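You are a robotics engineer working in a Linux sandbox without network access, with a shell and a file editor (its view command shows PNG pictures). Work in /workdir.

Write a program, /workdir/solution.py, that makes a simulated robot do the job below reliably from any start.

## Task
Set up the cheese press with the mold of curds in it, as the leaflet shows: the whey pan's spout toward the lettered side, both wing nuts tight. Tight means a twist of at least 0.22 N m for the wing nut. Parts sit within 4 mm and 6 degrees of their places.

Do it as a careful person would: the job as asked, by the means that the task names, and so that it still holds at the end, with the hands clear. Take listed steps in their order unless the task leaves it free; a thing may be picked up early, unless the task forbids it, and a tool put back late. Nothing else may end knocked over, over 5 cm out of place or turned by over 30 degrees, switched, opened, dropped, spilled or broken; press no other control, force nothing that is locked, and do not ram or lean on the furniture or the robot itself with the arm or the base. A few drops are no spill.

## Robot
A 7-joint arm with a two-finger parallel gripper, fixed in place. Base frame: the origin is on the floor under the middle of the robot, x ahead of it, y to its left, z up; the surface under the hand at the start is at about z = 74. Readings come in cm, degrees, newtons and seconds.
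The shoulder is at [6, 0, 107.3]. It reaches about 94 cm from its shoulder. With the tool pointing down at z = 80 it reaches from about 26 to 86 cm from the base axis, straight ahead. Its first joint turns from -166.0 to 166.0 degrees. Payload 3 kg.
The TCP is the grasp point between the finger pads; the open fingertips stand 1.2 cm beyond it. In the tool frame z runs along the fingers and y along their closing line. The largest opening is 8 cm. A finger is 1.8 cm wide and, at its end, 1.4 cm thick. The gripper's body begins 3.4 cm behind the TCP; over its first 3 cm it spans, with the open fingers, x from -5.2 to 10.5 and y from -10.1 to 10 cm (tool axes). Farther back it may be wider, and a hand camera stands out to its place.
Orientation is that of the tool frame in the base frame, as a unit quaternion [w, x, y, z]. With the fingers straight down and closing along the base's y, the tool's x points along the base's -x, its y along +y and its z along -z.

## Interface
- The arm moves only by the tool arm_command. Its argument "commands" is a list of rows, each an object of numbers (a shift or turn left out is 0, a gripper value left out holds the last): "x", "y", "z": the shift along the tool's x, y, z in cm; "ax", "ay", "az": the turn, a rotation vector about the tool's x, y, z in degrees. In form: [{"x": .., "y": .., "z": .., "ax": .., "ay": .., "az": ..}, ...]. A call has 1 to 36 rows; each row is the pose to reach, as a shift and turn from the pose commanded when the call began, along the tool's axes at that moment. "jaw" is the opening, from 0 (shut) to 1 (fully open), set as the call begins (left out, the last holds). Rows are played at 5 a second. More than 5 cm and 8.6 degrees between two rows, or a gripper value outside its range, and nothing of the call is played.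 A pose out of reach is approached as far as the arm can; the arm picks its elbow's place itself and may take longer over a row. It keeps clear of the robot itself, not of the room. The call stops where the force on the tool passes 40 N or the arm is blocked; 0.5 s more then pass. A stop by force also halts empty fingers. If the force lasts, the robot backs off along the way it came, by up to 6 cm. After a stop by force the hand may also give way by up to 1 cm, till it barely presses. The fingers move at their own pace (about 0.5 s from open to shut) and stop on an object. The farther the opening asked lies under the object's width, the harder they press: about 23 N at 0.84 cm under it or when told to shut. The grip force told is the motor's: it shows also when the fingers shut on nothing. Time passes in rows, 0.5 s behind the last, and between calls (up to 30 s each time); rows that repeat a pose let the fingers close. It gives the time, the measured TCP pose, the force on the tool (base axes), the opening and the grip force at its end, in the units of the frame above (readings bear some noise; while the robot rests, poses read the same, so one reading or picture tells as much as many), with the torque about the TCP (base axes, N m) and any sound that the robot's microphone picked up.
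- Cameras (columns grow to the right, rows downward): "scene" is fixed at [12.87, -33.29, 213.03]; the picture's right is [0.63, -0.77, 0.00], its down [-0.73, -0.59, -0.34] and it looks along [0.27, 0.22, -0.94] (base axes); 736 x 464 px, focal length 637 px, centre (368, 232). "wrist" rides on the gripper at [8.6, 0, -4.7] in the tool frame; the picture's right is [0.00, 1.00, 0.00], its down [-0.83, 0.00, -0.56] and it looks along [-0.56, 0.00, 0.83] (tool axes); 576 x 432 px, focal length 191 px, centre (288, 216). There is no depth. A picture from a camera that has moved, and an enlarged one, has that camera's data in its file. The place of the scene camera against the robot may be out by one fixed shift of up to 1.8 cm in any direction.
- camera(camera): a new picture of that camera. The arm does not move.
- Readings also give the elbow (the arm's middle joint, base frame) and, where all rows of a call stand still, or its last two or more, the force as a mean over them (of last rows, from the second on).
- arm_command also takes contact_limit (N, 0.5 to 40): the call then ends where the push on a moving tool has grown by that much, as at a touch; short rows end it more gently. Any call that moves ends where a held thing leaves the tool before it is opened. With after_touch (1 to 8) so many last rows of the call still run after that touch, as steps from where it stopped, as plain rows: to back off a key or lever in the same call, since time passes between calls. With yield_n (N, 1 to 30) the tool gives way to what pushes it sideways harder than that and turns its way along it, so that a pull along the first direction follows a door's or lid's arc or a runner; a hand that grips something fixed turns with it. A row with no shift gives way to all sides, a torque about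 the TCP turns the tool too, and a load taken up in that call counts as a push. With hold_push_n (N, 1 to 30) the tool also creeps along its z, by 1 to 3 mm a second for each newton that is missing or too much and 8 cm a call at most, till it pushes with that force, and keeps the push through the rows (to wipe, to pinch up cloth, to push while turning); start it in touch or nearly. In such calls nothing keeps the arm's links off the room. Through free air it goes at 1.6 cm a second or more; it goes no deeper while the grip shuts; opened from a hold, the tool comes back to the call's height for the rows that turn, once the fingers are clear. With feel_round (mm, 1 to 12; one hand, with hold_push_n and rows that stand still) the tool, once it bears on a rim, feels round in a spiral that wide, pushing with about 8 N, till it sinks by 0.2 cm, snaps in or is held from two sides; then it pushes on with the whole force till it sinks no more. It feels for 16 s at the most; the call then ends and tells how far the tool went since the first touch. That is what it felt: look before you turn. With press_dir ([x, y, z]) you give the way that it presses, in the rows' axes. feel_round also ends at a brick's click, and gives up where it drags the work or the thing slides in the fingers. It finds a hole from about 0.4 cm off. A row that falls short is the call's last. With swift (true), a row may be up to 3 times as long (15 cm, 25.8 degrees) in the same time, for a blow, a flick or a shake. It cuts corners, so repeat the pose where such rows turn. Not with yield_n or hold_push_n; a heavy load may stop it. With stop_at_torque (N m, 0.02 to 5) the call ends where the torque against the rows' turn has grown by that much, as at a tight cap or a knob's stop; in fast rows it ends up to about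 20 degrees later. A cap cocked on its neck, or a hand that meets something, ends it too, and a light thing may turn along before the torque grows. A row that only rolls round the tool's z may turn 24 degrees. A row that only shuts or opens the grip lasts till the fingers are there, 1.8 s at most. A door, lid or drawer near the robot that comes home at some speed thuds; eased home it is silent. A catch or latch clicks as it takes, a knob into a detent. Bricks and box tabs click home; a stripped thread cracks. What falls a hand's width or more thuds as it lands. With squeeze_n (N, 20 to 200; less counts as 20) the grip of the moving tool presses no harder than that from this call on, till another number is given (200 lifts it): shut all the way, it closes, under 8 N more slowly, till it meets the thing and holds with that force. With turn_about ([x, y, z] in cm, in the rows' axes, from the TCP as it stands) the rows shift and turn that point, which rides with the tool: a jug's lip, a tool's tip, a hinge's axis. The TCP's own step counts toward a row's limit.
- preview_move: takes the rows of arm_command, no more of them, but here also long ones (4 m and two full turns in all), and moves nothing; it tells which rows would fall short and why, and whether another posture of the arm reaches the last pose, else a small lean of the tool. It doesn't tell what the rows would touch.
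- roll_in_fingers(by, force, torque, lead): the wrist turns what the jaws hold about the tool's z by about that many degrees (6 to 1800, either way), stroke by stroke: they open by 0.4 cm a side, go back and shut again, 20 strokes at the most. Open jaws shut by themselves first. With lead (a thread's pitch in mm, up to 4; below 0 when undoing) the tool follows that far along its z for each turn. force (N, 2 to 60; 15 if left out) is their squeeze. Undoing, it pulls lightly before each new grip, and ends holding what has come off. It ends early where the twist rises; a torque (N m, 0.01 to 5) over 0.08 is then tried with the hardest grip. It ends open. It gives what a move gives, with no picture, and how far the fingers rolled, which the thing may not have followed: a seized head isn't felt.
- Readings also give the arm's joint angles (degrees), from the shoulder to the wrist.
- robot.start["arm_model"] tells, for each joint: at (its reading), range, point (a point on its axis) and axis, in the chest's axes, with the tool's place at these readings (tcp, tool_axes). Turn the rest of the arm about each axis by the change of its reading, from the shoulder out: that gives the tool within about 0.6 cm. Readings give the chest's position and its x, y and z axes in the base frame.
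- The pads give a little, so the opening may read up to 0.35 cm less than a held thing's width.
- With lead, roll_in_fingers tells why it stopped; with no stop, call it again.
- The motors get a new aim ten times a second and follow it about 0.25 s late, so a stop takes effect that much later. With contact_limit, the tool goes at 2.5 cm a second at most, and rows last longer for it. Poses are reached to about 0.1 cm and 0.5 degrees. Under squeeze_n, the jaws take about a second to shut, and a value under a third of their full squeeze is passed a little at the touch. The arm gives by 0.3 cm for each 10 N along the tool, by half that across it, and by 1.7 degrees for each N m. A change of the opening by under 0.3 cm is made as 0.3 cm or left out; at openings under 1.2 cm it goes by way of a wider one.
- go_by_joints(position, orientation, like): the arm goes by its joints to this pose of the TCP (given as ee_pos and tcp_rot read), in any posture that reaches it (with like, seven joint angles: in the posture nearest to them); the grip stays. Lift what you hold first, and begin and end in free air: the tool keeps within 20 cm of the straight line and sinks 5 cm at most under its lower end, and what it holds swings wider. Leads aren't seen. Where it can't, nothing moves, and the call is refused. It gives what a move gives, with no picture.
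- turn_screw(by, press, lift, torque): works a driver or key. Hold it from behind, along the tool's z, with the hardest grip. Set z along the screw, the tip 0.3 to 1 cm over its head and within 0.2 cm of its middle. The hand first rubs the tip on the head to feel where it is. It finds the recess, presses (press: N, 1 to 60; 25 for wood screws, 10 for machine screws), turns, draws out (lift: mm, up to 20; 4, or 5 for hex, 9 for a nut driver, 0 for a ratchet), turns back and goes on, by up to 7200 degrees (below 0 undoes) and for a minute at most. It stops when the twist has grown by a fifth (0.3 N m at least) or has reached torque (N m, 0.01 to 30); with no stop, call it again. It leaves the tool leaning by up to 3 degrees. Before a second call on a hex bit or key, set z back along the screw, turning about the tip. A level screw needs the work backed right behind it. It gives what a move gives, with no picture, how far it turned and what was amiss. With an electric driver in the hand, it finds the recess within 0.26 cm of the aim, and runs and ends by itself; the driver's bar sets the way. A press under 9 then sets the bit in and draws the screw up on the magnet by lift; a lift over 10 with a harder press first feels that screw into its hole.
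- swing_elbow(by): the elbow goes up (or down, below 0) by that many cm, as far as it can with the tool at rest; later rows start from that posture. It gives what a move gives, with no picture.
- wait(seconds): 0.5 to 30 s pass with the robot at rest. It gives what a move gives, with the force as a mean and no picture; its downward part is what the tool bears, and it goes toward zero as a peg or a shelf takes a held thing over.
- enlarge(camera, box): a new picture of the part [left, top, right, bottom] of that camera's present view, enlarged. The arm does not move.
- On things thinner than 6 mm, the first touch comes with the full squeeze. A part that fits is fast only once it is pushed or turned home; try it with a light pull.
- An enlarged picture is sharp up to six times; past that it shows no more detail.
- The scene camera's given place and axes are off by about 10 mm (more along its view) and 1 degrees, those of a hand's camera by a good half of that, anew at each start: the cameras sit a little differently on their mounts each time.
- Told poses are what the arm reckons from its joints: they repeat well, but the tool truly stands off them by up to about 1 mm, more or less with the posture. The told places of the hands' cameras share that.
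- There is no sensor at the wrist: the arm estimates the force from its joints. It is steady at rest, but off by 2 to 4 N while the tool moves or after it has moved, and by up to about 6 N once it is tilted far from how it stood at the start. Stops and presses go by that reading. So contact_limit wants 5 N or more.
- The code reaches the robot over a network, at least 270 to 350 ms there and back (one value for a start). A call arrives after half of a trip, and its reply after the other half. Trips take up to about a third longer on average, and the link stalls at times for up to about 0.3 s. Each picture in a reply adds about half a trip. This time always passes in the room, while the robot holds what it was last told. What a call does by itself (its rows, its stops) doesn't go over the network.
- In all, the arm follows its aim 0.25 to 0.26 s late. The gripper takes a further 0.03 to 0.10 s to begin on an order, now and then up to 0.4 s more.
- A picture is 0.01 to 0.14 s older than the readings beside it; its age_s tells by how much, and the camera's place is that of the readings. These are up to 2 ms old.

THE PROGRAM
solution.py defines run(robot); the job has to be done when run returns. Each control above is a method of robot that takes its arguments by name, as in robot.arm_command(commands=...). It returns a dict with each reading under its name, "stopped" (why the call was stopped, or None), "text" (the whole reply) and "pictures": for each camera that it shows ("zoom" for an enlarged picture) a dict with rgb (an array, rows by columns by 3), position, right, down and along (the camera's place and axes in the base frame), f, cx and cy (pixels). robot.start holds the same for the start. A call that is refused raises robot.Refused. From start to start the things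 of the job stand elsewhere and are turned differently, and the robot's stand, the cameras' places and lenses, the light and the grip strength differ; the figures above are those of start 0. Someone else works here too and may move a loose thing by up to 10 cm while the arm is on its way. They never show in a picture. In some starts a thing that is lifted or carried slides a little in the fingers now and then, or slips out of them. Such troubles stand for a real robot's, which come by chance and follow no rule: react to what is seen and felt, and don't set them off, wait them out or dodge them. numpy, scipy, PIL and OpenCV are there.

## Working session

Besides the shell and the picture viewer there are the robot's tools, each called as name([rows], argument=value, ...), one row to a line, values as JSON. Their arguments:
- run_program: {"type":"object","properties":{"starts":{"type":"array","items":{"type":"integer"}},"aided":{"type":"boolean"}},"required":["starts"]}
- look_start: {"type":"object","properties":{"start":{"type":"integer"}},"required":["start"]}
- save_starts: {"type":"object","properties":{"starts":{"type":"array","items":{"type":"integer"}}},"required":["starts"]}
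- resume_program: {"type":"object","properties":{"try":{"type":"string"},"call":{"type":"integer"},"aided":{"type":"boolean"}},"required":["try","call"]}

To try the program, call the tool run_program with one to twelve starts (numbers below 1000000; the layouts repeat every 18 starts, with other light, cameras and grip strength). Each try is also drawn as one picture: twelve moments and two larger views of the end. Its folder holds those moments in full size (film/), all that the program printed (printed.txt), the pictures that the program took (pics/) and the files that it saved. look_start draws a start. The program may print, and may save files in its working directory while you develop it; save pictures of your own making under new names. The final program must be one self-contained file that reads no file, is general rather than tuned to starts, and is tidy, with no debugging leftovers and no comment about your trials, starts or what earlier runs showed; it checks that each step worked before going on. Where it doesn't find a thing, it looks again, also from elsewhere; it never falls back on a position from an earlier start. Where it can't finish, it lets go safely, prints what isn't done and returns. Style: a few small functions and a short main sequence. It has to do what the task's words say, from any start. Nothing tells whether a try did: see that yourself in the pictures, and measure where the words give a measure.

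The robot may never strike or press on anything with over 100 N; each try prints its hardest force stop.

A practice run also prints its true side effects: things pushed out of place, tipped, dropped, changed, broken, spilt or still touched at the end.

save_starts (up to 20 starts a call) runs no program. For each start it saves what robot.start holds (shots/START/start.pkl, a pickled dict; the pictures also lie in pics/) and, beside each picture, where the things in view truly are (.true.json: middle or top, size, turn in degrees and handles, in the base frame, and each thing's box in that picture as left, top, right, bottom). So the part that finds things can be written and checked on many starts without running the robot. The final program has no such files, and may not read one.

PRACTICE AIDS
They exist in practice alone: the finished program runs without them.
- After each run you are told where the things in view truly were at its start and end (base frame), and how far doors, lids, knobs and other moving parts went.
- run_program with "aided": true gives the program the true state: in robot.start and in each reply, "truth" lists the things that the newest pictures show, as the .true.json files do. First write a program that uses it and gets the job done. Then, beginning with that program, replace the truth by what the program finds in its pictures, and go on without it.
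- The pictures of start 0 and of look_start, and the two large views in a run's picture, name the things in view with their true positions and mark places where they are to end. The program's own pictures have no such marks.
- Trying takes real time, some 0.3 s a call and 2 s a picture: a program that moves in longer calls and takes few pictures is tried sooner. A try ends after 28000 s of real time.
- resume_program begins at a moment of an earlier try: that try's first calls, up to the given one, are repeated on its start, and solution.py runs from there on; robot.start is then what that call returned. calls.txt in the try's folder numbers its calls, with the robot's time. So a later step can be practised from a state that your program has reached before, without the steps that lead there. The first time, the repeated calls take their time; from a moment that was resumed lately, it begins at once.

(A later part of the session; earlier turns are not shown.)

```bash
cd /workdir && cat dev/src/50_arm.py
```

```text
# ---------------------------------------------------------------- the arm


class Trouble(Exception):
    """A step did not work out."""


class Arm:
    """Moves the tool in the base frame and takes pictures; `at` is where the tool is believed to be."""

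    def __init__(self, robot):
        self.robot, self.mount, self.bias = robot, np.eye(4), np.zeros(3)
        self.lens = robot.start['pictures']['wrist']
        self.take(robot.start)

    def take(self, reading, aim=None):
        """Readings are noisy, so the aim counts as reached unless they clearly differ from it."""
        self.reading = reading
        w, x, y, z = reading['tcp_rot']
        self.at = pose(*(reading['ee_pos'] + self.bias))
        self.at[:3, :3] = Rotation.from_quat([x, y, z, w]).as_matrix()
        if aim is not None and not reading['stopped'] and near(self.at, aim, 0.25, 1.2):
            self.at = aim
        return reading['stopped']

    @property
    def width(self):
        return self.reading['grip_width']

    @property
    def joints(self):
        return np.array(self.reading['joint angles'])

    @property
    def twist(self):
        return polar(self.at, self.joints[6])[3]

    def view(self, picture):
        view = View(picture, self.mount, self.width)
        self.bias += 0.3 * (view.tool[:3, 3] - self.reading['ee_pos'] - self.bias)
        self.at = view.tool
        return view

    def look(self, points=None, margin=1.0):
        """A picture, enlarged so that it holds the points and a margin (cm) round them."""
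        if points is not None:
            size = np.array(self.lens['rgb'].shape[1::-1])
            points = apply(inv(self.at @ CAMERA @ self.mount), points)
            depth = np.maximum(points[:, 2:], 1.0)
            pixels = self.lens['f'] * points[:, :2] / depth + size / 2
            slack = self.lens['f'] * margin / depth
            low, high = np.clip((pixels - slack).min(axis=0), 0, size), np.clip((pixels + slack).max(axis=0), 0, size)
            half = size / 2 * max(1 / 6, ((high - low) / size).max())
            middle = np.clip((low + high) / 2, half, size - half)
            if half[0] < 0.47 * size[0]:
                box = np.r_[middle - half, middle + half].round().tolist()
                return self.view(self.robot.enlarge(camera='wrist', box=box)['pictures']['zoom'])
        return self.view(self.robot.camera(camera='wrist')['pictures']['wrist'])

    def panorama(self):
        """A picture with three times the detail, put together from enlarged parts of evened brightness."""
        whole = self.robot.camera(camera='wrist')['pictures']['wrist']
        rgb = cv2.resize(whole['rgb'], None, fx=3, fy=3, interpolation=cv2.INTER_CUBIC)
        height, width = whole['rgb'].shape[:2]
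        for left, top in itertools.product((0, width, 2 * width), (0, height)):
            box = [left / 3, top / 3, (left + width) / 3, (top + height) / 3]
            part = self.robot.enlarge(camera='wrist', box=box)['pictures']['zoom']['rgb']
            tile = rgb[top:top + height, left:left + width]
            wanted, given = (cv2.blur(image + np.float32(5), (81, 81)) for image in (tile, part))
            tile[:] = np.clip(part * wanted / given, 0, 255)
        return self.view({**whole, 'rgb': rgb, **{key: 3 * whole[key] for key in ('f', 'cx', 'cy')}})

    def play(self, steps, **options):
        rows = [dict(zip(('x', 'y', 'z', 'ax', 'ay', 'az'), map(float, step))) for step in steps]
        return self.take(self.robot.arm_command(commands=rows, **options), self.at @ pose(*steps[-1]))

    def move(self, goal, speed=14.0, **options):
        """A straight move that starts and ends softly (speed in cm/s). Gives why it stopped, if it did."""
        step = unpose(inv(self.at) @ goal)
        rows = min(int(max(np.linalg.norm(step[:3]) * 5 / speed, np.linalg.norm(step[3:]) / 5)) + 1, 36)
        share = np.arange(1, rows + 1) / rows if 'contact_limit' in options else eased(rows)
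        return self.play(np.outer(share, step), **options)

    def go(self, goal, speed=14.0):
        """A move through free air."""
        self.move(goal, speed)
        self.expect(goal)

    def glide(self, goal, roll):
        """A move round the robot's axis that brings the last joint to about roll."""
        begin, end = polar(self.at, self.joints[6]), polar(goal, roll)
        length = np.abs(end - begin) * [np.radians(max(begin[1], end[1])), 1, 1, 0, 0, 0]
        turn = abs(end[0] - begin[0] + end[3] - begin[3]) + np.linalg.norm((end - begin)[4:])
        rows = int(max(np.linalg.norm(length) / 2.8, turn / 5)) + 2
        path = [unpolar(begin + (end - begin) * share) for share in eased(rows)]
        for first in range(0, rows, 36):
            if self.play([unpose(inv(self.at) @ at) for at in path[first:first + 36]]):
                break
        self.expect(goal)

    def roll_to(self, twist):
        turn = self.twist - twist
        goal, rows = self.at @ pose(rz=turn), int(abs(turn) / 20) + 1
        self.play([(0, 0, 0, 0, 0, turn * row / rows) for row in range(1, rows + 1)])
        self.expect(goal)

    def expect(self, goal):
        if self.reading['stopped'] or not near(self.at, goal, 1.0, 4.0):
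            raise Trouble(f'the arm did not arrive ({self.reading["stopped"] or "out of reach"})')

    def swing(self, goal, joints):
        """A move by the joints, into a given posture."""
        x, y, z, w = Rotation.from_matrix(goal[:3, :3]).as_quat().tolist()
        try:
            reading = self.robot.go_by_joints(position=(goal[:3, 3] - self.bias).tolist(), orientation=[w, x, y, z],
                                              like=joints.tolist())
        except self.robot.Refused as refusal:
            raise Trouble(f'the arm cannot go there ({refusal})') from None
        self.take(reading, goal)
        self.expect(goal)

    def fingers(self, opening):
        for _ in range(3):
            self.play(np.zeros((2, 6)), jaw=float(np.clip(opening / 8, 0, 1)))
            if abs(self.width - opening) < 0.4 or self.reading['finger_force'] > 8:
                break


def eased(rows):
    share = np.arange(1, rows + 1) / rows
    return 3 * share ** 2 - 2 * share ** 3


def bearing(at):
    """A pose's azimuth and distance from the first joint's axis."""
    out = at[:2, 3] - SHOULDER
    return heading(out), np.linalg.norm(out)


def polar(at, roll):
    """A tool pose as azimuth, radius, height, twist (the one nearest to the last joint's roll) and lean."""
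    azimuth, radius = bearing(at)
    lean = Rotation.align_vectors(-at[:3, 2], [0, 0, 1])[0]
    twist = wrap(heading(lean.inv().apply(at[:3, 0])) - azimuth - 180 + roll) - roll
    return np.r_[azimuth, radius, at[2, 3], twist, apply(pose(rz=-azimuth), lean.as_rotvec(degrees=True))[:2]]


def unpolar(values):
    azimuth, radius, z, twist, rx, ry = values
    return pose(*SHOULDER, rz=azimuth) @ pose(radius, 0, z, rx, ry) @ tool_pose(0, 0, 0, 180 + twist)


def balls(xs, ys, zs, radius, margin):
    """Rows of (x, y, z, radius, wanted margin) that line a box."""
    axes = [np.linspace(min(v) + radius, max(v) - radius, int(np.ceil((np.ptp(v) - 2 * radius) / (1.4 * radius))) + 1)
            for v in (xs, ys, zs)]
    return [(*p, radius, margin) for p in itertools.product(*axes) if any(v in (a[0], a[-1]) for v, a in zip(p, axes))]


@functools.cache
def hand_balls(opening):
    rows = (balls((-2.1, 2.1), (-10.1, 10.1), (-10.5, -3.4), 1.2, 1.0) + balls((-5.2, -2.4), (-1.6, 1.6), (-8.6, -4.7), 0.8, 1.0)
            + balls((-3, 3), (-9.5, 9.5), (-14.5, -10.5), 1.8, 1.2)
            + [(3 * np.cos(a), 3 * np.sin(a), z, 1.5, 1.2) for a in np.arange(12) * np.pi / 6 for z in (-11.8, -14)]
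            + [(9.0, y, -6.7, 1.65, 1.0) for y in (-0.4, 0.4)] + [(x, 0, 0.4 * x - 10.7, 0.9, 1.0) for x in (3, 4.2, 5.4, 6.6)])
    for s in (-1, 1):
        inner = opening / 2
        rows += balls((-0.9, 0.9), (s * inner, s * (inner + 1.4)), (-0.5, 1.2), 0.45, 0.2)
        rows += [(x, s * (inner + y), z, 0.7, 0.4) for x in (-0.3, 0.3) for y, z in ((1.5, -1.2), (2.1, -2.1), (2.1, -3))]
    return np.array(rows)


class Chain:
    """The arm's kinematics, worked out for many postures at once."""

    def __init__(self, start):
        model = start['arm_model']
        self.zero, self.limits = np.array(model['at']), np.array(model['range'])
        self.points, self.axes = np.array(model['point']) + start['chest position'], unit(np.array(model['axis']))
        self.tool = pose(*np.add(model['tcp'], start['chest position']))
        self.tool[:3, :3] = Rotation.from_matrix(np.array(model['tool_axes']).T).as_matrix()
        wrist, ahead, left = self.points[5], self.axes[4], self.axes[5]
        forearm = [(0, 0, 5), (0, 4.5, 5), (0, 8.5, 5), (5, 9, 4), (10, 9, 4), (14, 8, 4.2), (18, 5, 5.5), (23, 1, 6), (30, 0, 6)]
        head = [apply(self.tool, (0, 0, z)) for z in (-17, -21, -25)]
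        self.balls = ([(4, wrist - back * ahead + side * left, r) for back, side, r in forearm]
                      + [(5, p, 4.8) for p in head + [(head[1] + wrist) / 2]])

    def links(self, joints):
        """For each posture and joint, how the link behind that joint has moved from the model's posture."""
        moves = np.tile(np.eye(4), (len(joints), 7, 1, 1))
        turns = Rotation.from_rotvec(((joints - self.zero)[..., None] * self.axes).reshape(-1, 3), degrees=True)
        moves[..., :3, :3] = turns.as_matrix().reshape(-1, 7, 3, 3)
        moves[..., :3, 3] = self.points - np.einsum('nkij,kj->nki', moves[..., :3, :3], self.points)
        for k in range(1, 7):
            moves[:, k] = moves[:, k - 1] @ moves[:, k]
        return moves

    def follow(self, goals, joints, rounds=6, weights=np.ones(7)):
        """Joint angles for tool poses, reached from the given ones by least motion, and their margins to the limits."""
        for _ in range(rounds):
            moves = self.links(joints)
            axes = np.einsum('nkij,kj->nki', moves[..., :3, :3], self.axes)
            points = np.einsum('nkij,kj->nki', moves[..., :3, :3], self.points) + moves[..., :3, 3]
            tools = moves[:, 6] @ self.tool
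            turn = Rotation.from_matrix(goals[:, :3, :3] @ tools[:, :3, :3].transpose(0, 2, 1)).as_rotvec()
            error = np.c_[goals[:, :3, 3] - tools[:, :3, 3], 30 * turn]
            slopes = np.dstack([np.cross(axes, tools[:, None, :3, 3] - points), 30 * axes]) * weights[:, None]
            step = np.degrees(slopes @ np.linalg.solve(slopes.transpose(0, 2, 1) @ slopes + 0.5 * np.eye(6), error[..., None]))[..., 0]
            joints = joints + step / np.maximum(1, np.abs(step).max(axis=1, keepdims=True) / 20)
            joints[:, 3] = np.maximum(joints[:, 3], 34)
        margins = np.minimum(joints - self.limits[:, 0], self.limits[:, 1] - joints) / [1, 1, 1, 0.4, 1, 1, 1]
        return joints, np.where(np.linalg.norm(error, axis=1) < 0.3, margins.min(axis=1), -1)

    def solve(self, goals, swivels):
        """The same for given angles of the third joint, which swings the elbow aside."""
        azimuth = heading((goals[:, :2, 3] - SHOULDER).T)
        joints = np.tile([0.0, 10, 0, 110, 0, 60, 0], (len(goals), 1))
        joints[:, 0], joints[:, 2], joints[:, 6] = azimuth - swivels, swivels, azimuth - heading(goals[:, :2, 0].T) + 180
        joints = self.follow(goals, joints, 12, np.arange(7) != 2)[0]
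        joints[:, 6] = wrap(joints[:, 6] - self.limits[6].mean()) + self.limits[6].mean()
        return self.follow(goals, joints, 3, np.arange(7) != 2)

    def room(self, joints, obstacles):
        """The forearm's and wrist's distance from the obstacles, in wanted margins."""
        moves = self.links(joints)
        gaps = [obstacles.query(moves[:, k, :3, :3] @ p + moves[:, k, :3, 3], distance_upper_bound=12)[0] - r
                for k, p, r in self.balls]
        return np.min(gaps, axis=0) / 2.0


def hand_room(tools, opening, obstacles):
    """The hand's distance from the obstacles and the table, in wanted margins, at these poses and over them."""
    rows = hand_balls(opening)
    centres = rows[:, :3] @ tools[:, :3, :3].transpose(0, 2, 1) + tools[:, None, :3, 3]
    gaps = np.min([obstacles.query(centres + [0, 0, up], distance_upper_bound=4)[0] for up in (0, 3, 7)], axis=0)
    return ((np.minimum(gaps, centres[..., 2] - TABLE) - rows[:, 3]) / rows[:, 4]).min(axis=1)


@dataclass
class Stance:
    at: np.ndarray
    swivel: float = 0.0
    cost: float = 0.0


PARKING = 6.0  # what it costs, against an awkward stance, to set a part down and take it anew


@dataclass
class Plan:
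    cost: float
    thing: Thing
    grip: Grip = None
    pick: Stance = None
    put: Stance = None


def best_stance(chain, tools, opening, obstacles):
    """Of several tool poses the one that the arm comes down to with most room; its cost is infinite if none will do."""
    tools = np.array(tools)
    hand = hand_room(tools, opening, obstacles)
    picks, swivels = np.array(list(itertools.product(np.argsort(-hand, kind='stable'), (0, -25, 25, -45, 45)))).T
    usable = hand[picks] >= min(0.3, hand.max())
    tools, hand, swivels = tools[picks[usable]], hand[picks[usable]], swivels[usable]
    joints, margin, room, goals = None, np.inf, np.inf, tools.copy()
    for share in 1, 0.65, 0.4, 0.2, 0:
        goals[:, 2, 3] = tools[:, 2, 3] + share * np.maximum(TABLE + 27 - tools[:, 2, 3], 0)
        joints, spare = chain.solve(goals, swivels) if joints is None else chain.follow(goals, joints)
        margin, room = np.minimum(margin, spare), np.minimum(room, chain.room(joints, obstacles))
    costs = (3 * np.maximum(1.6 - hand, 0) ** 2 + 3 * np.maximum(1.6 - room, 0) ** 2 + np.maximum(1 - margin / 25, 0) ** 2
             + np.abs(swivels) / 80 + np.abs(joints[:, 6] + 20) / 400 + np.maximum(1 - (joints[:, 3] - 34) / 20, 0) ** 2)
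    costs[(np.minimum(hand, room) < 0.3) | (margin < 5)] = np.inf
    k = costs.argmin()
    return Stance(tools[k], swivels[k], costs[k])
```

```bash
cd /workdir && cat dev/src/60_steps.py
```

```text
# ---------------------------------------------------------------- what is where

SAFE = TABLE + 29.0
HELD, SLID = np.array([0.06, 0.04, 0.06, 0.7, 0.7, 0.7]), np.array([0.4, 0.05, 0.4, 1.0, 6.0, 1.5])


class Bench:
    """The things on the table as far as they are known, and the looks that keep them known."""

    def __init__(self, robot):
        self.arm, self.chain = Arm(robot), Chain(robot.start)
        self.things, self.press, self.scenery, self.top = [], None, np.zeros((0, 3)), None
        self.held, self.hold = None, None

    def obstacles(self, without=None, axis=None):
        points = np.vstack([self.scenery] + [apply(t.at, t.kind.shape.cloud) for t in self.things if t is not without])
        if axis is not None:
            points = points[np.linalg.norm(points[:, :2] - axis[:2, 3], axis=1) > 0.7]
        return cKDTree(points)

    def others(self, thing):
        if self.held:
            self.held.at = self.arm.at @ self.hold
        return [(t.kind.shape, t.at) for t in self.things
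                if t is not thing and (t is self.held or np.linalg.norm(t.at[:2, 3] - thing.at[:2, 3]) < 25)]

    def aloft(self, at, swivel=0.0):
        """The pose over another at which the hand and its load pass over everything, and its joint angles."""
        points = hand_balls(8.0)[:, :3]
        if self.held:
            points = np.vstack([points, apply(self.hold, self.held.kind.shape.points)])
        at = raised(at, max(SAFE - apply(at, points)[:, 2].min(), 0))
        outward = unit(at[:2, 3] - SHOULDER) * np.sign(np.hypot(*at[:2, 3]) - 55)
        tools = np.array([pose(*-back * outward) @ at for back in range(0, 20, 2)])
        joints, margin = self.chain.solve(tools, np.full(len(tools), swivel))
        k = np.argmax((margin > 4) & (joints[:, 3] > 38))
        return tools[k], joints[k]

    def rise(self):
        up = self.aloft(self.arm.at)[0]
        if up[2, 3] > self.arm.at[2, 3] + 0.5:
            self.arm.go(up)

    def travel(self, at, swivel=0.0):
        """Up and across, to the air over a pose."""
        arm = self.arm
        self.rise()
        goal, joints = self.aloft(at, swivel)
        arm.glide(goal, joints[6])
        while abs(arm.joints[2] - swivel) > 10:
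            before = arm.joints[2]
            arm.swing(goal, self.chain.solve(goal[None], [before + np.clip(swivel - before, -30, 30)])[0][0])
            if abs(arm.joints[2] - swivel) > abs(before - swivel) - 5:
                break

    def lookout(self, azimuth, radius=38, height=48, twist=0):
        self.travel(unpolar([azimuth, radius, TABLE + height, twist, 0, 0]))
        return self.arm.panorama()

    def find_press(self):
        for azimuth in 30, 0, 60:
            self.press = Survey([self.lookout(azimuth)], []).find(PRESS, 0.3)
            if self.press and self.calibrate():
                self.things.append(self.press)
                return
        raise Trouble('the press is not to be seen')

    def calibrate(self):
        """Sees the press from all round, which gives its pose and the error of the camera's mount."""
        press, views, fits = self.press, [], []
        for turn, tilt, height in (-90, 20, 34), (-90, 0, 31), (0, 0, 32), (0, 25, 34), (45, 0, 41), (90, 0, 31), (90, 20, 34), (170, 0, 32):
            self.travel(tool_pose(*press.at[:2, 3], TABLE + height, bearing(press.at)[0] + 180 + turn, tilt))
            views.append(self.arm.look(press.points, 2.0))
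        at, mount = search(PRESS.shape, press.at, views, [2, 2, 0, 0, 0, 5], 0.4), self.arm.mount.copy()
        for reach in 1.2, 0.5:
            at = fit(PRESS.shape, at, views, [2, 2, 0, 0, 0, 5], reach, mount=mount)[0]
        for turn in 0, 180:
            start = search(PRESS.shape, at @ pose(rz=turn), views, [0.2, 0.6, 0, 0, 0, 0], 0.1)
            fits.append(fit(PRESS.shape, start, views, [1, 1, 0, 0, 0, 3], 0.4, mount=mount) + (mount.copy(),))
        press.at, quality, mount = max(fits, key=lambda f: f[1])
        if quality > 0.5:
            self.arm.mount = mount
        return quality > 0.5

    def find_parts(self):
        survey = Survey([self.lookout(bearing(self.press.at)[0] + aside) for aside in (32, 0, -32)], self.things)
        found = [survey.find(LEAFLET, 0.3)] + [survey.find(kind) for kind in LARGEST_FIRST]
        self.things += [thing for thing in found if thing]
        self.scenery, self.top = survey.scenery(), survey.top

    def seek(self, kind, last):
        """Looks for a part that is missing, first where it was seen last, then all over the table."""
        (azimuth, radius), (ahead, over_press) = bearing(last), bearing(self.press.at)
        for lookout in ((azimuth, np.clip(radius - 6, 38, 66), 38), (ahead + 32,), (ahead - 32,),
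                        (ahead, over_press), (ahead, over_press, 44, 90), (ahead, over_press, 44, -90), (ahead, over_press, 44, 170)):
            thing = Survey([self.lookout(*lookout)], self.things).find(kind)
            if thing:
                self.things.append(thing)
                return thing
        raise Trouble(f'the {kind.name} is not to be seen')

    def sight(self, thing, shift, turn):
        """Looks at a standing thing anew. Gives whether it is about where it was."""
        view = self.arm.look(thing.points, shift + 0.5)
        at, quality = locate(thing.kind, thing.at, [view], shift, turn, self.others(thing))
        if quality > 0.45:
            thing.at = at
        return quality > 0.45

    def check_press(self):
        """Follows the press, and what is on it, if it has been nudged or moved."""
        press, others = self.press, self.others(self.press)
        view = self.arm.look(press.points)
        at, quality = fit(PRESS.shape, press.at, [view], [0.1, 0.1, 0, 0, 0, 0.4], 0.25, others)
        if quality < 0.45:
            load = [(self.held.kind.shape, self.held.at)] if self.held else []
            at, quality = max((at, quality), locate(PRESS, press.at, [self.arm.look()], 11, 25, load), key=lambda f: f[1])
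        shift = at @ inv(press.at)
        for thing in self.things:
            if thing is press or thing.seated:
                thing.at = shift @ thing.at

    def inspect(self):
        """Measures how the part sits in the fingers, where it may have slid."""
        arm, thing = self.arm, self.held
        shape, others = thing.kind.shape, self.others(thing)
        view = arm.look(thing.points)
        at, quality = fit(shape, thing.at, [view], HELD, 0.3, others, view.tool)
        slid = search(shape, thing.at, [view], [0.9, 0, 0.9, 0, 14, 0], 0.15, others, view.tool)
        slid, better = fit(shape, slid, [view], SLID, 0.3, others, view.tool)
        if better > quality + 0.06:
            at, quality = slid, better
        if quality < 0.25:
            raise Trouble(f'the {thing.kind.name} is not in the fingers as it was')
        self.hold = inv(view.tool) @ at


# ---------------------------------------------------------------- the job

NUDGES = [(0, 0), (0, 0), (1, 0), (-1, 0), (0, 1), (0, -1)]
TIGHT = 0.35


class Job(Bench):
    def __init__(self, robot):
        super().__init__(robot)
        self.tried, self.last_seen, self.opening = collections.Counter(), {}, 8.0

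    def seat(self, kind, x, z):
        seat = self.press.at @ pose(x, 0, z)
        if kind in (FOLLOWER, PUSHER):
            seat[:2, 3] = next(t for t in self.things if t.kind is (MOLD if kind is FOLLOWER else FOLLOWER)).at[:2, 3]
        return pose(*seat[:3, 3], rz=bearing(seat)[0] + 70) if kind is NUT else seat

    def stance(self, kind, grip, at, obstacles):
        return best_stance(self.chain, [at @ pose(rz=turn) @ grip.at for turn in kind.turns()], grip.opening, obstacles)

    def plan(self, thing, seat):
        """The cheapest way to take a thing and seat it; without a stance at the seat it has to be parked first."""
        kind, best = thing.kind, Plan(np.inf, thing)
        around, around_seat = self.obstacles(thing), self.obstacles(thing, seat)
        for cost, grip in sorted(((g.cost + self.tried[g], g) for g in kind.grips), key=lambda pair: pair[0]):
            if cost < best.cost:
                pick = self.stance(kind, grip, thing.at, around)
                put = self.stance(kind, grip, seat, around_seat) if grip.use == 'seat' and cost + pick.cost < best.cost else None
                put = put if put and put.cost < PARKING else None
                best = min(best, Plan(cost + pick.cost + (put.cost if put else PARKING), thing, grip, pick, put), key=lambda p: p.cost)
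        return best

    def reach(self, plan):
        """Brings the open fingers down round a part, which is checked on the way for having been moved."""
        arm, thing, name = self.arm, plan.thing, plan.thing.kind.name
        hold, self.opening = inv(plan.pick.at) @ thing.at, plan.grip.opening
        self.travel(plan.pick.at, plan.pick.swivel)
        arm.fingers(self.opening)
        for shift, height in (1.5, 6.0), (0.5, 2.5):
            if not self.sight(thing, shift, 8 * shift):
                self.forget(thing)
                raise Trouble(f'the {name} is not where it was')
            arm.go(raised(thing.at @ inv(hold), height))
        if arm.move(thing.at @ inv(hold), 2.5, contact_limit=8):
            self.tried[plan.grip] += 1
            raise Trouble(f'the fingers met something at the {name}')

    def rake(self, thing):
        arm, begin = self.arm, self.arm.at
        arm.move(pose(*-7.5 * unit(begin[:2, 2])) @ begin, 2.5, contact_limit=7)
        thing.at = pose(*(arm.at - begin)[:2, 3] * 0.9) @ thing.at
        arm.go(pose(*0.7 * unit(begin[:2, 2])) @ arm.at, 4)

    def lift(self, thing, grip):
        arm = self.arm
        arm.fingers(0)
        if abs(arm.width - grip.width) > min(0.45, grip.width / 2):
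            self.tried[grip] += 1
            raise Trouble(f'the grip missed the {thing.kind.name}')
        self.held, self.hold, thing.seated = thing, inv(arm.at) @ thing.at, False
        arm.go(raised(arm.at, 3), 6)
        self.inspect()

    def forget(self, thing):
        self.things.remove(thing)
        self.last_seen[thing.kind] = thing.at

    def over(self, place, height):
        """The tool's pose that brings the held part over a place, turned as little as its symmetry allows."""
        turn, period = heading((inv(place) @ self.arm.at @ self.hold)[:2, 0]), self.held.kind.period
        return raised(place, height) @ pose(rz=turn - wrap(turn, period) if period else turn) @ inv(self.hold)

    def lower(self, place, height):
        """Lets the held part down from a height till it bears on something. Gives how far over the place that is."""
        arm = self.arm
        arm.go(self.over(place, height), 8)
        arm.move(self.over(place, -0.3), 2.0, contact_limit=7)
        if arm.width < 0.12:
            raise Trouble(f'the {self.held.kind.name} left the fingers')
        return (arm.at @ self.hold)[2, 3] - place[2, 3]

    def let_go(self, place):
        arm, thing = self.arm, self.held
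        thing.at = place @ pose(rz=heading((inv(place) @ arm.at @ self.hold)[:2, 0]))
        arm.fingers(self.opening)
        self.held = None

    def park(self):
        """Sets the held part down in the roomiest place within easy reach."""
        thing, obstacles = self.held, self.obstacles(self.held)
        outline = thing.kind.shape.cloud[::len(thing.kind.shape.cloud) // 60 + 1]
        inland = ~widened(~self.top, (np.abs(outline[:, :2]).max() + 5) / CELL) & (AWAY > 42) & (AWAY < 68)
        places = [pose(*xy, TABLE, rz=turn) for xy in CHART[::8, ::8][inland[::8, ::8]] for turn in thing.kind.turns(45)]
        places.sort(key=lambda at: -obstacles.query(apply(at, outline) * [1, 1, 0] + [0, 0, TABLE + 1])[0].min())
        grip = Grip(inv(self.hold), 0, self.opening)
        place, stance = min(((at, self.stance(thing.kind, grip, at, obstacles)) for at in places[:12]), key=lambda pair: pair[1].cost)
        self.travel(stance.at, stance.swivel)
        self.arm.go(self.over(place, 4))
        self.lower(place, 2.5)
        self.let_go(place)

    def put(self, plan, step):
        arm, thing, kind = self.arm, self.held, self.held.kind
        self.travel(plan.put.at, plan.put.swivel)
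        self.inspect()
        self.check_press()
        for nudge in NUDGES:
            arm.go(self.over(self.seat(*step), kind.entry + 1.5))
            self.check_press()
            self.inspect()
            seat = self.seat(*step)
            rest = self.lower(pose(*0.2 * arm.at[:2, :2] @ nudge) @ seat, kind.entry + 0.5)
            NOTE('seat', kind.name, rest)
            if rest < 0.3:
                break
            arm.go(raised(arm.at, kind.entry + 1 - rest), 4)
        else:
            raise Trouble(f'the {kind.name} does not go into its place')
        self.let_go(seat)
        arm.go(raised(arm.at, 5), 8)
        if not self.sight(thing, 0.5, 4):
            self.forget(thing)
            raise Trouble(f'the {kind.name} is not where it was put')
        if np.linalg.norm(thing.at[:2, 3] - seat[:2, 3]) > (0.45 if kind is SPRING else 0.3):
            raise Trouble(f'the {kind.name} sits beside its place')
        thing.seated = True

    def rod_top(self, x):
        """Measures a rod's end from two sides; the wrist ends wound back for the first turn of the nut."""
        arm, tip, views = self.arm, self.press.at @ pose(x, 0, ROD_TOP), []
        for twist in -20, 160:
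            arm.roll_to(twist)
            views.append(arm.look(apply(tip, [(0, 0, 0), (0, 0, -1)]), 0.8))
        tip, quality = fit(ROD_END, search(ROD_END, tip, views, [0.4, 0.4, 0, 0, 0, 0], 0.1), views, [0.3, 0.3, 0.2, 0, 0, 0], 0.15)
        if quality < 0.45:
            raise Trouble("the rod's end is not to be seen")
        return tip

    def start_nut(self, plan, step):
        """Sets the held nut on its rod's end, into which it sinks a little."""
        arm, nut = self.arm, self.held
        self.travel(plan.put.at, plan.put.swivel)
        self.inspect()
        self.check_press()
        for nudge in NUDGES:
            arm.go(self.over(self.seat(*step), ROD_TOP - step[2] + 2.0))
            tip = self.rod_top(step[1])
            self.inspect()
            place = pose(*tip[:2, 3], tip[2, 3] - 0.6, rz=heading((arm.at @ self.hold)[:2, 0]))
            rest = self.lower(pose(*0.15 * arm.at[:2, :2] @ nudge) @ place, 1.0)
            NOTE('seat', nut.kind.name, rest)
            if rest < 0.25:
                break
            arm.go(raised(arm.at, 1.5), 4)
        else:
            raise Trouble('the wing nut does not go onto its rod')
        self.stroke(place, 12)
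        self.let_go(place)
        nut.seated = True

    def stroke(self, place, pace):
        """Turns the gripped nut as far as the wrist goes, by pace degrees a row. Gives whether the twist stopped it."""
        arm = self.arm
        angles = np.arange(pace, arm.twist + 20 + pace, pace)[:34].tolist()
        stopped = arm.play([(0, 0, PITCH * a / 360, 0, 0, a) for a in angles + angles[-1:] * 2], stop_at_torque=TIGHT)
        return 'torque' in (stopped or '')

    def sight_nut(self, nut):
        view = self.arm.look(nut.points)
        at = search(NUT.shape, nut.at, [view], [0.3, 0.3, 0, 0, 0, 25], 0.1)
        at, quality = fit(NUT.shape, at, [view], [0.1, 0.1, 0.1, 0, 0, 5], 0.2)
        if quality < 0.4:
            raise Trouble('a wing nut is not on its rod')
        nut.at = at

    def turn_nut(self, nut, pace):
        """Takes a nut on its rod by the wings' tips and gives it one stroke. Gives whether it is tight."""
        arm = self.arm
        if np.linalg.norm(arm.at[:2, 3] - nut.at[:2, 3]) > 1:
            self.travel(tool_pose(*nut.at[:3, 3], bearing(nut.at)[0] + 270))
            arm.fingers(self.opening)
            self.sight_nut(nut)
            arm.go(pose(*(nut.at @ NUT.grips[0].at - arm.at)[:3, 3]) @ arm.at, 6)
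        arm.roll_to((heading(nut.at[:2, 0]) - bearing(nut.at)[0] + 85) % 180 + 5)
        self.sight_nut(nut)
        arm.go(min((nut.at @ pose(rz=turn) @ NUT.grips[0].at for turn in (0, 180)), key=lambda at: np.abs(at - arm.at).sum()), 4)
        arm.fingers(0)
        hold, tight = inv(arm.at) @ nut.at, arm.width > 4.2 and self.stroke(nut.at, pace)
        nut.at = pose(*(arm.at @ hold)[:3, 3], rz=heading((arm.at @ hold)[:2, 0]))
        arm.fingers(self.opening)
        return tight

    def run_down(self, nut, z):
        """Screws a nut down to just over the top bar, so that neither nut tips the bars."""
        for _ in range(24):
            if nut.at[2, 3] < TABLE + z + 0.16 or self.turn_nut(nut, 12):
                return
        raise Trouble('a wing nut does not take its thread')

    def tighten(self):
        """Tightens the nuts in turn, till each one stops the wrist at once."""
        nuts = [t for t in self.things if t.kind is NUT and t.seated]
        nuts.sort(key=lambda nut: np.linalg.norm(nut.at[:2, 3] - self.arm.at[:2, 3]))
        tight = []
        for nut in (nuts + nuts[::-1]) * 6:
            tight.append(self.turn_nut(nut, 5))
            if tight[-3:] == [True] * 3:
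                return
        raise Trouble('the wing nuts do not get tight')

    def recover(self):
        """Frees the hand after a mishap."""
        arm, thing = self.arm, self.held
        if thing and arm.width > 0.12:
            self.park()
        elif thing:
            thing.at, self.held = arm.at @ self.hold, None
            self.forget(thing)
        arm.fingers(self.opening)
        self.rise()

    def install(self, step):
        kind = step[0]
        for _ in range(7):
            try:
                loose = [t for t in self.things if t.kind is kind and not t.seated]
                loose = loose or [self.seek(kind, self.last_seen.get(kind, self.press.at))]
                plan = min((self.plan(thing, self.seat(*step)) for thing in loose), key=lambda p: p.cost)
                if not plan.grip:
                    raise Trouble(f'the {kind.name} cannot be reached')
                self.reach(plan)
                if plan.grip.use == 'rake':
                    self.rake(plan.thing)
                    continue
                self.lift(plan.thing, plan.grip)
                if not plan.put:
                    self.park()
                    continue
                (self.start_nut if kind is NUT else self.put)(plan, step)
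                return plan.thing
            except Trouble as trouble:
                print(f'Again: {trouble}.')
                self.recover()
        raise Trouble(f'the {kind.name} is not in its place')


def run(robot):
    job = Job(robot)
    try:
        job.find_press()
        job.find_parts()
        for step in STEPS:
            thing = job.install(step)
            if thing.kind is NUT:
                job.run_down(thing, step[2])
        job.tighten()
        print('The press is set up and both wing nuts are tight.')
    except Trouble as trouble:
        print(f'Not done: {trouble}.')
    job.recover()
```

```bash
cd /workdir && cat dev/hook.py dev/main0.py dev/build.py
```

```text
# ================================================================ development only
import pickle, time, base64, traceback
np.set_printoptions(precision=2, suppress=True, linewidth=200)
DEV = dict(calls=0, pics=0, truth=None, robot=None, job=None, clock=0)
NAMES = {'cheese press': PRESS, 'whey pan': PAN, 'cheese mold': MOLD, 'follower disc': FOLLOWER, 'pusher block': PUSHER,
         'pressure bar': PRESSURE_BAR, 'press spring': SPRING, 'top bar': TOP_BAR, 'wing nut': NUT}


def NOTE(*a):
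    with open('log.txt', 'a') as f:
        print(*[round(float(v), 2) if isinstance(v, (float, np.floating)) else v for v in a], file=f)


def true_pose(t):
    at = pose(*t['centre'][:2], t['foot_top_z'][0], rz=t['yaw'])
    return at @ pose(0, {'cheese press': -0.25, 'whey pan': 1.65}.get(t['name'], 0))


class Spy:
    def __init__(self, robot):
        self._r, self.start, self.Refused = robot, robot.start, robot.Refused
        DEV['truth'] = robot.start.get('truth')

    def __getattr__(self, name):
        def call(**k):
            try:
                r = getattr(self._r, name)(**k)
            except self._r.Refused as e:
                NOTE('   REFUSED', name, e)
                raise
            DEV['calls'] += 1
            if r.get('truth'):
                DEV['truth'] = r['truth']
            if r.get('pictures'):
                DEV['pics'] += 1
                for p in r['pictures'].values():
                    p['n'] = DEV['pics']
            if 'ee_pos' in r:
                DEV['clock'], DEV['width'] = r['clock'], r['grip_width']
                o = {a: (round(b, 2) if isinstance(b, float) else b) for a, b in k.items() if a not in ('commands', 'position', 'orientation', 'like')}
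                d = np.array(list(k['commands'][-1].values())) if 'commands' in k else ''
                NOTE(f"   #{DEV['calls']} {r['clock']:.0f}s", name[:3], len(k.get('commands', [])), d, o or '', '->', np.array(r['ee_pos']), 'F', np.array(r['contact_force']).round(1),
                     'M', np.array(r['moment']), 'w', r['grip_width'], r['finger_force'], np.round(r['joint angles']).astype(int) if name == 'go_by_joints' or len(k.get('commands', [])) > 7 else round(r['joint angles'][6]),
                     (r['stopped'] or '').replace('the force on the tool changed by as much as was asked', 'TOUCH')[:60], [l for l in r['text'].split('\n') if ':' not in l[:45] or 'sound' in l or 'heard' in l] or '')
            return r
        return call


_view_init = View.__init__
def _vi(self, picture, mount, opening):
    _view_init(self, picture, mount, opening)
    self.n = picture.get('n', 0)
View.__init__ = _vi


def overlay(view, items, name):
    im = np.ascontiguousarray(view.rgb[..., ::-1]).copy()
    for shape, at, others in items:
        pts, _ = view.edges(shape, at, others, 250)
        for u, v in view.pixels(apply(at, pts)):
            cv2.circle(im, (int(u * 16), int(v * 16)), 12, (0, 255, 0), -1, cv2.LINE_AA, 4)
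    cv2.imwrite(name, im)


_fit = fit
def fit(shape, at, views, spread=LEVEL, reach=0.3, others=(), pivot=None, mount=None):
    now, q = _fit(shape, at, views, spread, reach, others, pivot, mount)
    if DEV.get('quiet'):
        return now, q
    name = next((n for n, k in NAMES.items() if k.shape is shape), 'other')
    ts = [t for t in DEV['truth'] or [] if t['name'] == name]
    err = ''
    if ts:
        t = min(ts, key=lambda t: np.linalg.norm(true_pose(t)[:3, 3] - now[:3, 3]))
        err = ('err', now[:3, 3] - true_pose(t)[:3, 3], round(wrap(heading(now[:2, 0]) - t['yaw'], NAMES[name].period or 1e-9), 1), 'true tilt', t['tilt'])
    p = at if pivot is None else pivot
    NOTE(f' fit p{views[-1].n}', name, 'q', q, 'at', now[:3, 3], 'tilt', np.degrees(np.arccos(min(1, now[2, 2]))), 'moved', unpose(inv(p) @ now @ inv(at) @ p), *err,
         *(('mount', unpose(mount)) if mount is not None else ()))
    DEV['ov'] = DEV.get('ov', 0) + 1
    with open('fits.pkl', 'ab') as f:
        pickle.dump(dict(name=name, at=now, n=views[-1].n, width=DEV.get('width', 8), mount=inv(views[-1].told) @ views[-1].at, spread=spread, pivot=p, q=q), f)
    if DEV.get('overlays', q < 0.55): overlay(views[-1], [(shape, now, others)], f"ov{views[-1].n:03d}_{DEV['ov']:03d}_{name.split()[-1]}.jpg")
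    return now, q


_find = Survey.find
def find(self, kind, least=0.45):
    DEV['quiet'] = True
    thing = _find(self, kind, least)
    DEV['quiet'] = False
    ts = [true_pose(t) for t in DEV['truth'] or [] if NAMES.get(t['name']) is kind]
    NOTE(' FIND', kind.name, *((thing.at[:2, 3], round(heading(thing.at[:2, 0])), 'err', min([np.linalg.norm(t[:2, 3] - thing.at[:2, 3]) for t in ts] + [99.0])) if thing else ('NONE',)))
    return thing
Survey.find = find


def print(*a, _print=print):
    NOTE('!!', DEV['clock'], *a, '| truth', [(t['name'], t['centre'], t['tilt']) for t in DEV['truth'] or [] if t['name'].split()[-1] in str(a) and t['name'] in NAMES])
    _print(*a)


def logged(name):
    inner = getattr(Job, name)
    def outer(self, *a):
        NOTE('>', name, *[f'{x.thing.kind.name} g{x.thing.kind.grips.index(x.grip)} {x.grip.use} cost {x.cost:.1f} sw {x.pick.swivel}' if isinstance(x, Plan) else '' for x in a])
        r = inner(self, *a)
        if name in ('install', 'find_parts', 'run_down'):
            checkpoint(self, name + str(sum(t.seated for t in self.things)))
        return r
    setattr(Job, name, outer)
for _n in 'install find_parts run_down reach rake park put start_nut recover seek tighten turn_nut'.split():
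    if hasattr(Job, _n): logged(_n)


def checkpoint(job, tag):
    state = dict(mount=job.arm.mount, bias=job.arm.bias, scenery=job.scenery.astype(np.float16), top=np.packbits(job.top), things=[(t.kind.name, t.at, t.seated) for t in job.things],
                 held=job.things.index(job.held) if job.held else None, hold=job.hold, calls=DEV['calls'], at=job.arm.at, opening=job.opening,
                 start={k: v for k, v in job.arm.robot.start.items() if k in ('arm_model', 'chest position')}, f=job.arm.lens['f'])
    pickle.dump(state, open(f'cp_{tag}.pkl', 'wb'))
    NOTE('== checkpoint', tag, 'call', DEV['calls'], 'clock', DEV['clock'], 'real', round(time.time() - DEV['t0']))


def restore(robot, blob):
    s = pickle.loads(base64.b64decode(blob))
    reading = robot.wait(seconds=0.5)
    robot.start = {**reading, **s['start'], 'pictures': robot.camera(camera='wrist')['pictures']}
    job = Job(robot)
    job.arm.mount[:], job.arm.bias, job.scenery, job.hold = s['mount'], s['bias'], s['scenery'].astype(float), s['hold']
    job.top, job.opening = np.unpackbits(s['top'])[:AWAY.size].reshape(AWAY.shape) > 0, s['opening']
    kinds = {k.name: k for k in [*NAMES.values(), LEAFLET]}
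    job.things = [Thing(kinds[n], at, seated) for n, at, seated in s['things']]
    job.press = next(t for t in job.things if t.kind is PRESS)
    job.held = None if s['held'] is None else job.things[s['held']]
    return job


_run = run
def run(robot):
    DEV['t0'] = time.time()
    robot = Spy(robot)
    try:
        main(robot)
    except Exception:
        NOTE('!! CRASH', traceback.format_exc())
        print(traceback.format_exc()[-200:])
    pickle.dump(DEV['truth'], open('truth_end.pkl', 'wb'))
main = _run
"""build.py [main.py [checkpoint.pkl]] : solution.py from the sources, with the development hook if a main is given."""
import sys, glob, base64
text = ''.join(open(f).read() for f in sorted(glob.glob('/workdir/dev/src/*.py')))
if len(sys.argv) > 1:
    text += open('/workdir/dev/hook.py').read()
    if len(sys.argv) > 2:
        text += '\nBLOB = %r\n' % base64.b64encode(open(sys.argv[2], 'rb').read())
    text += '\n' + open(sys.argv[1]).read()
else:
    text = ''.join(l for l in text.splitlines(True) if 'NOTE(' not in l)
open('/workdir/solution.py', 'w').write(text)
compile(text, 'solution.py', 'exec')
print(text.count('\n'), 'lines')
```

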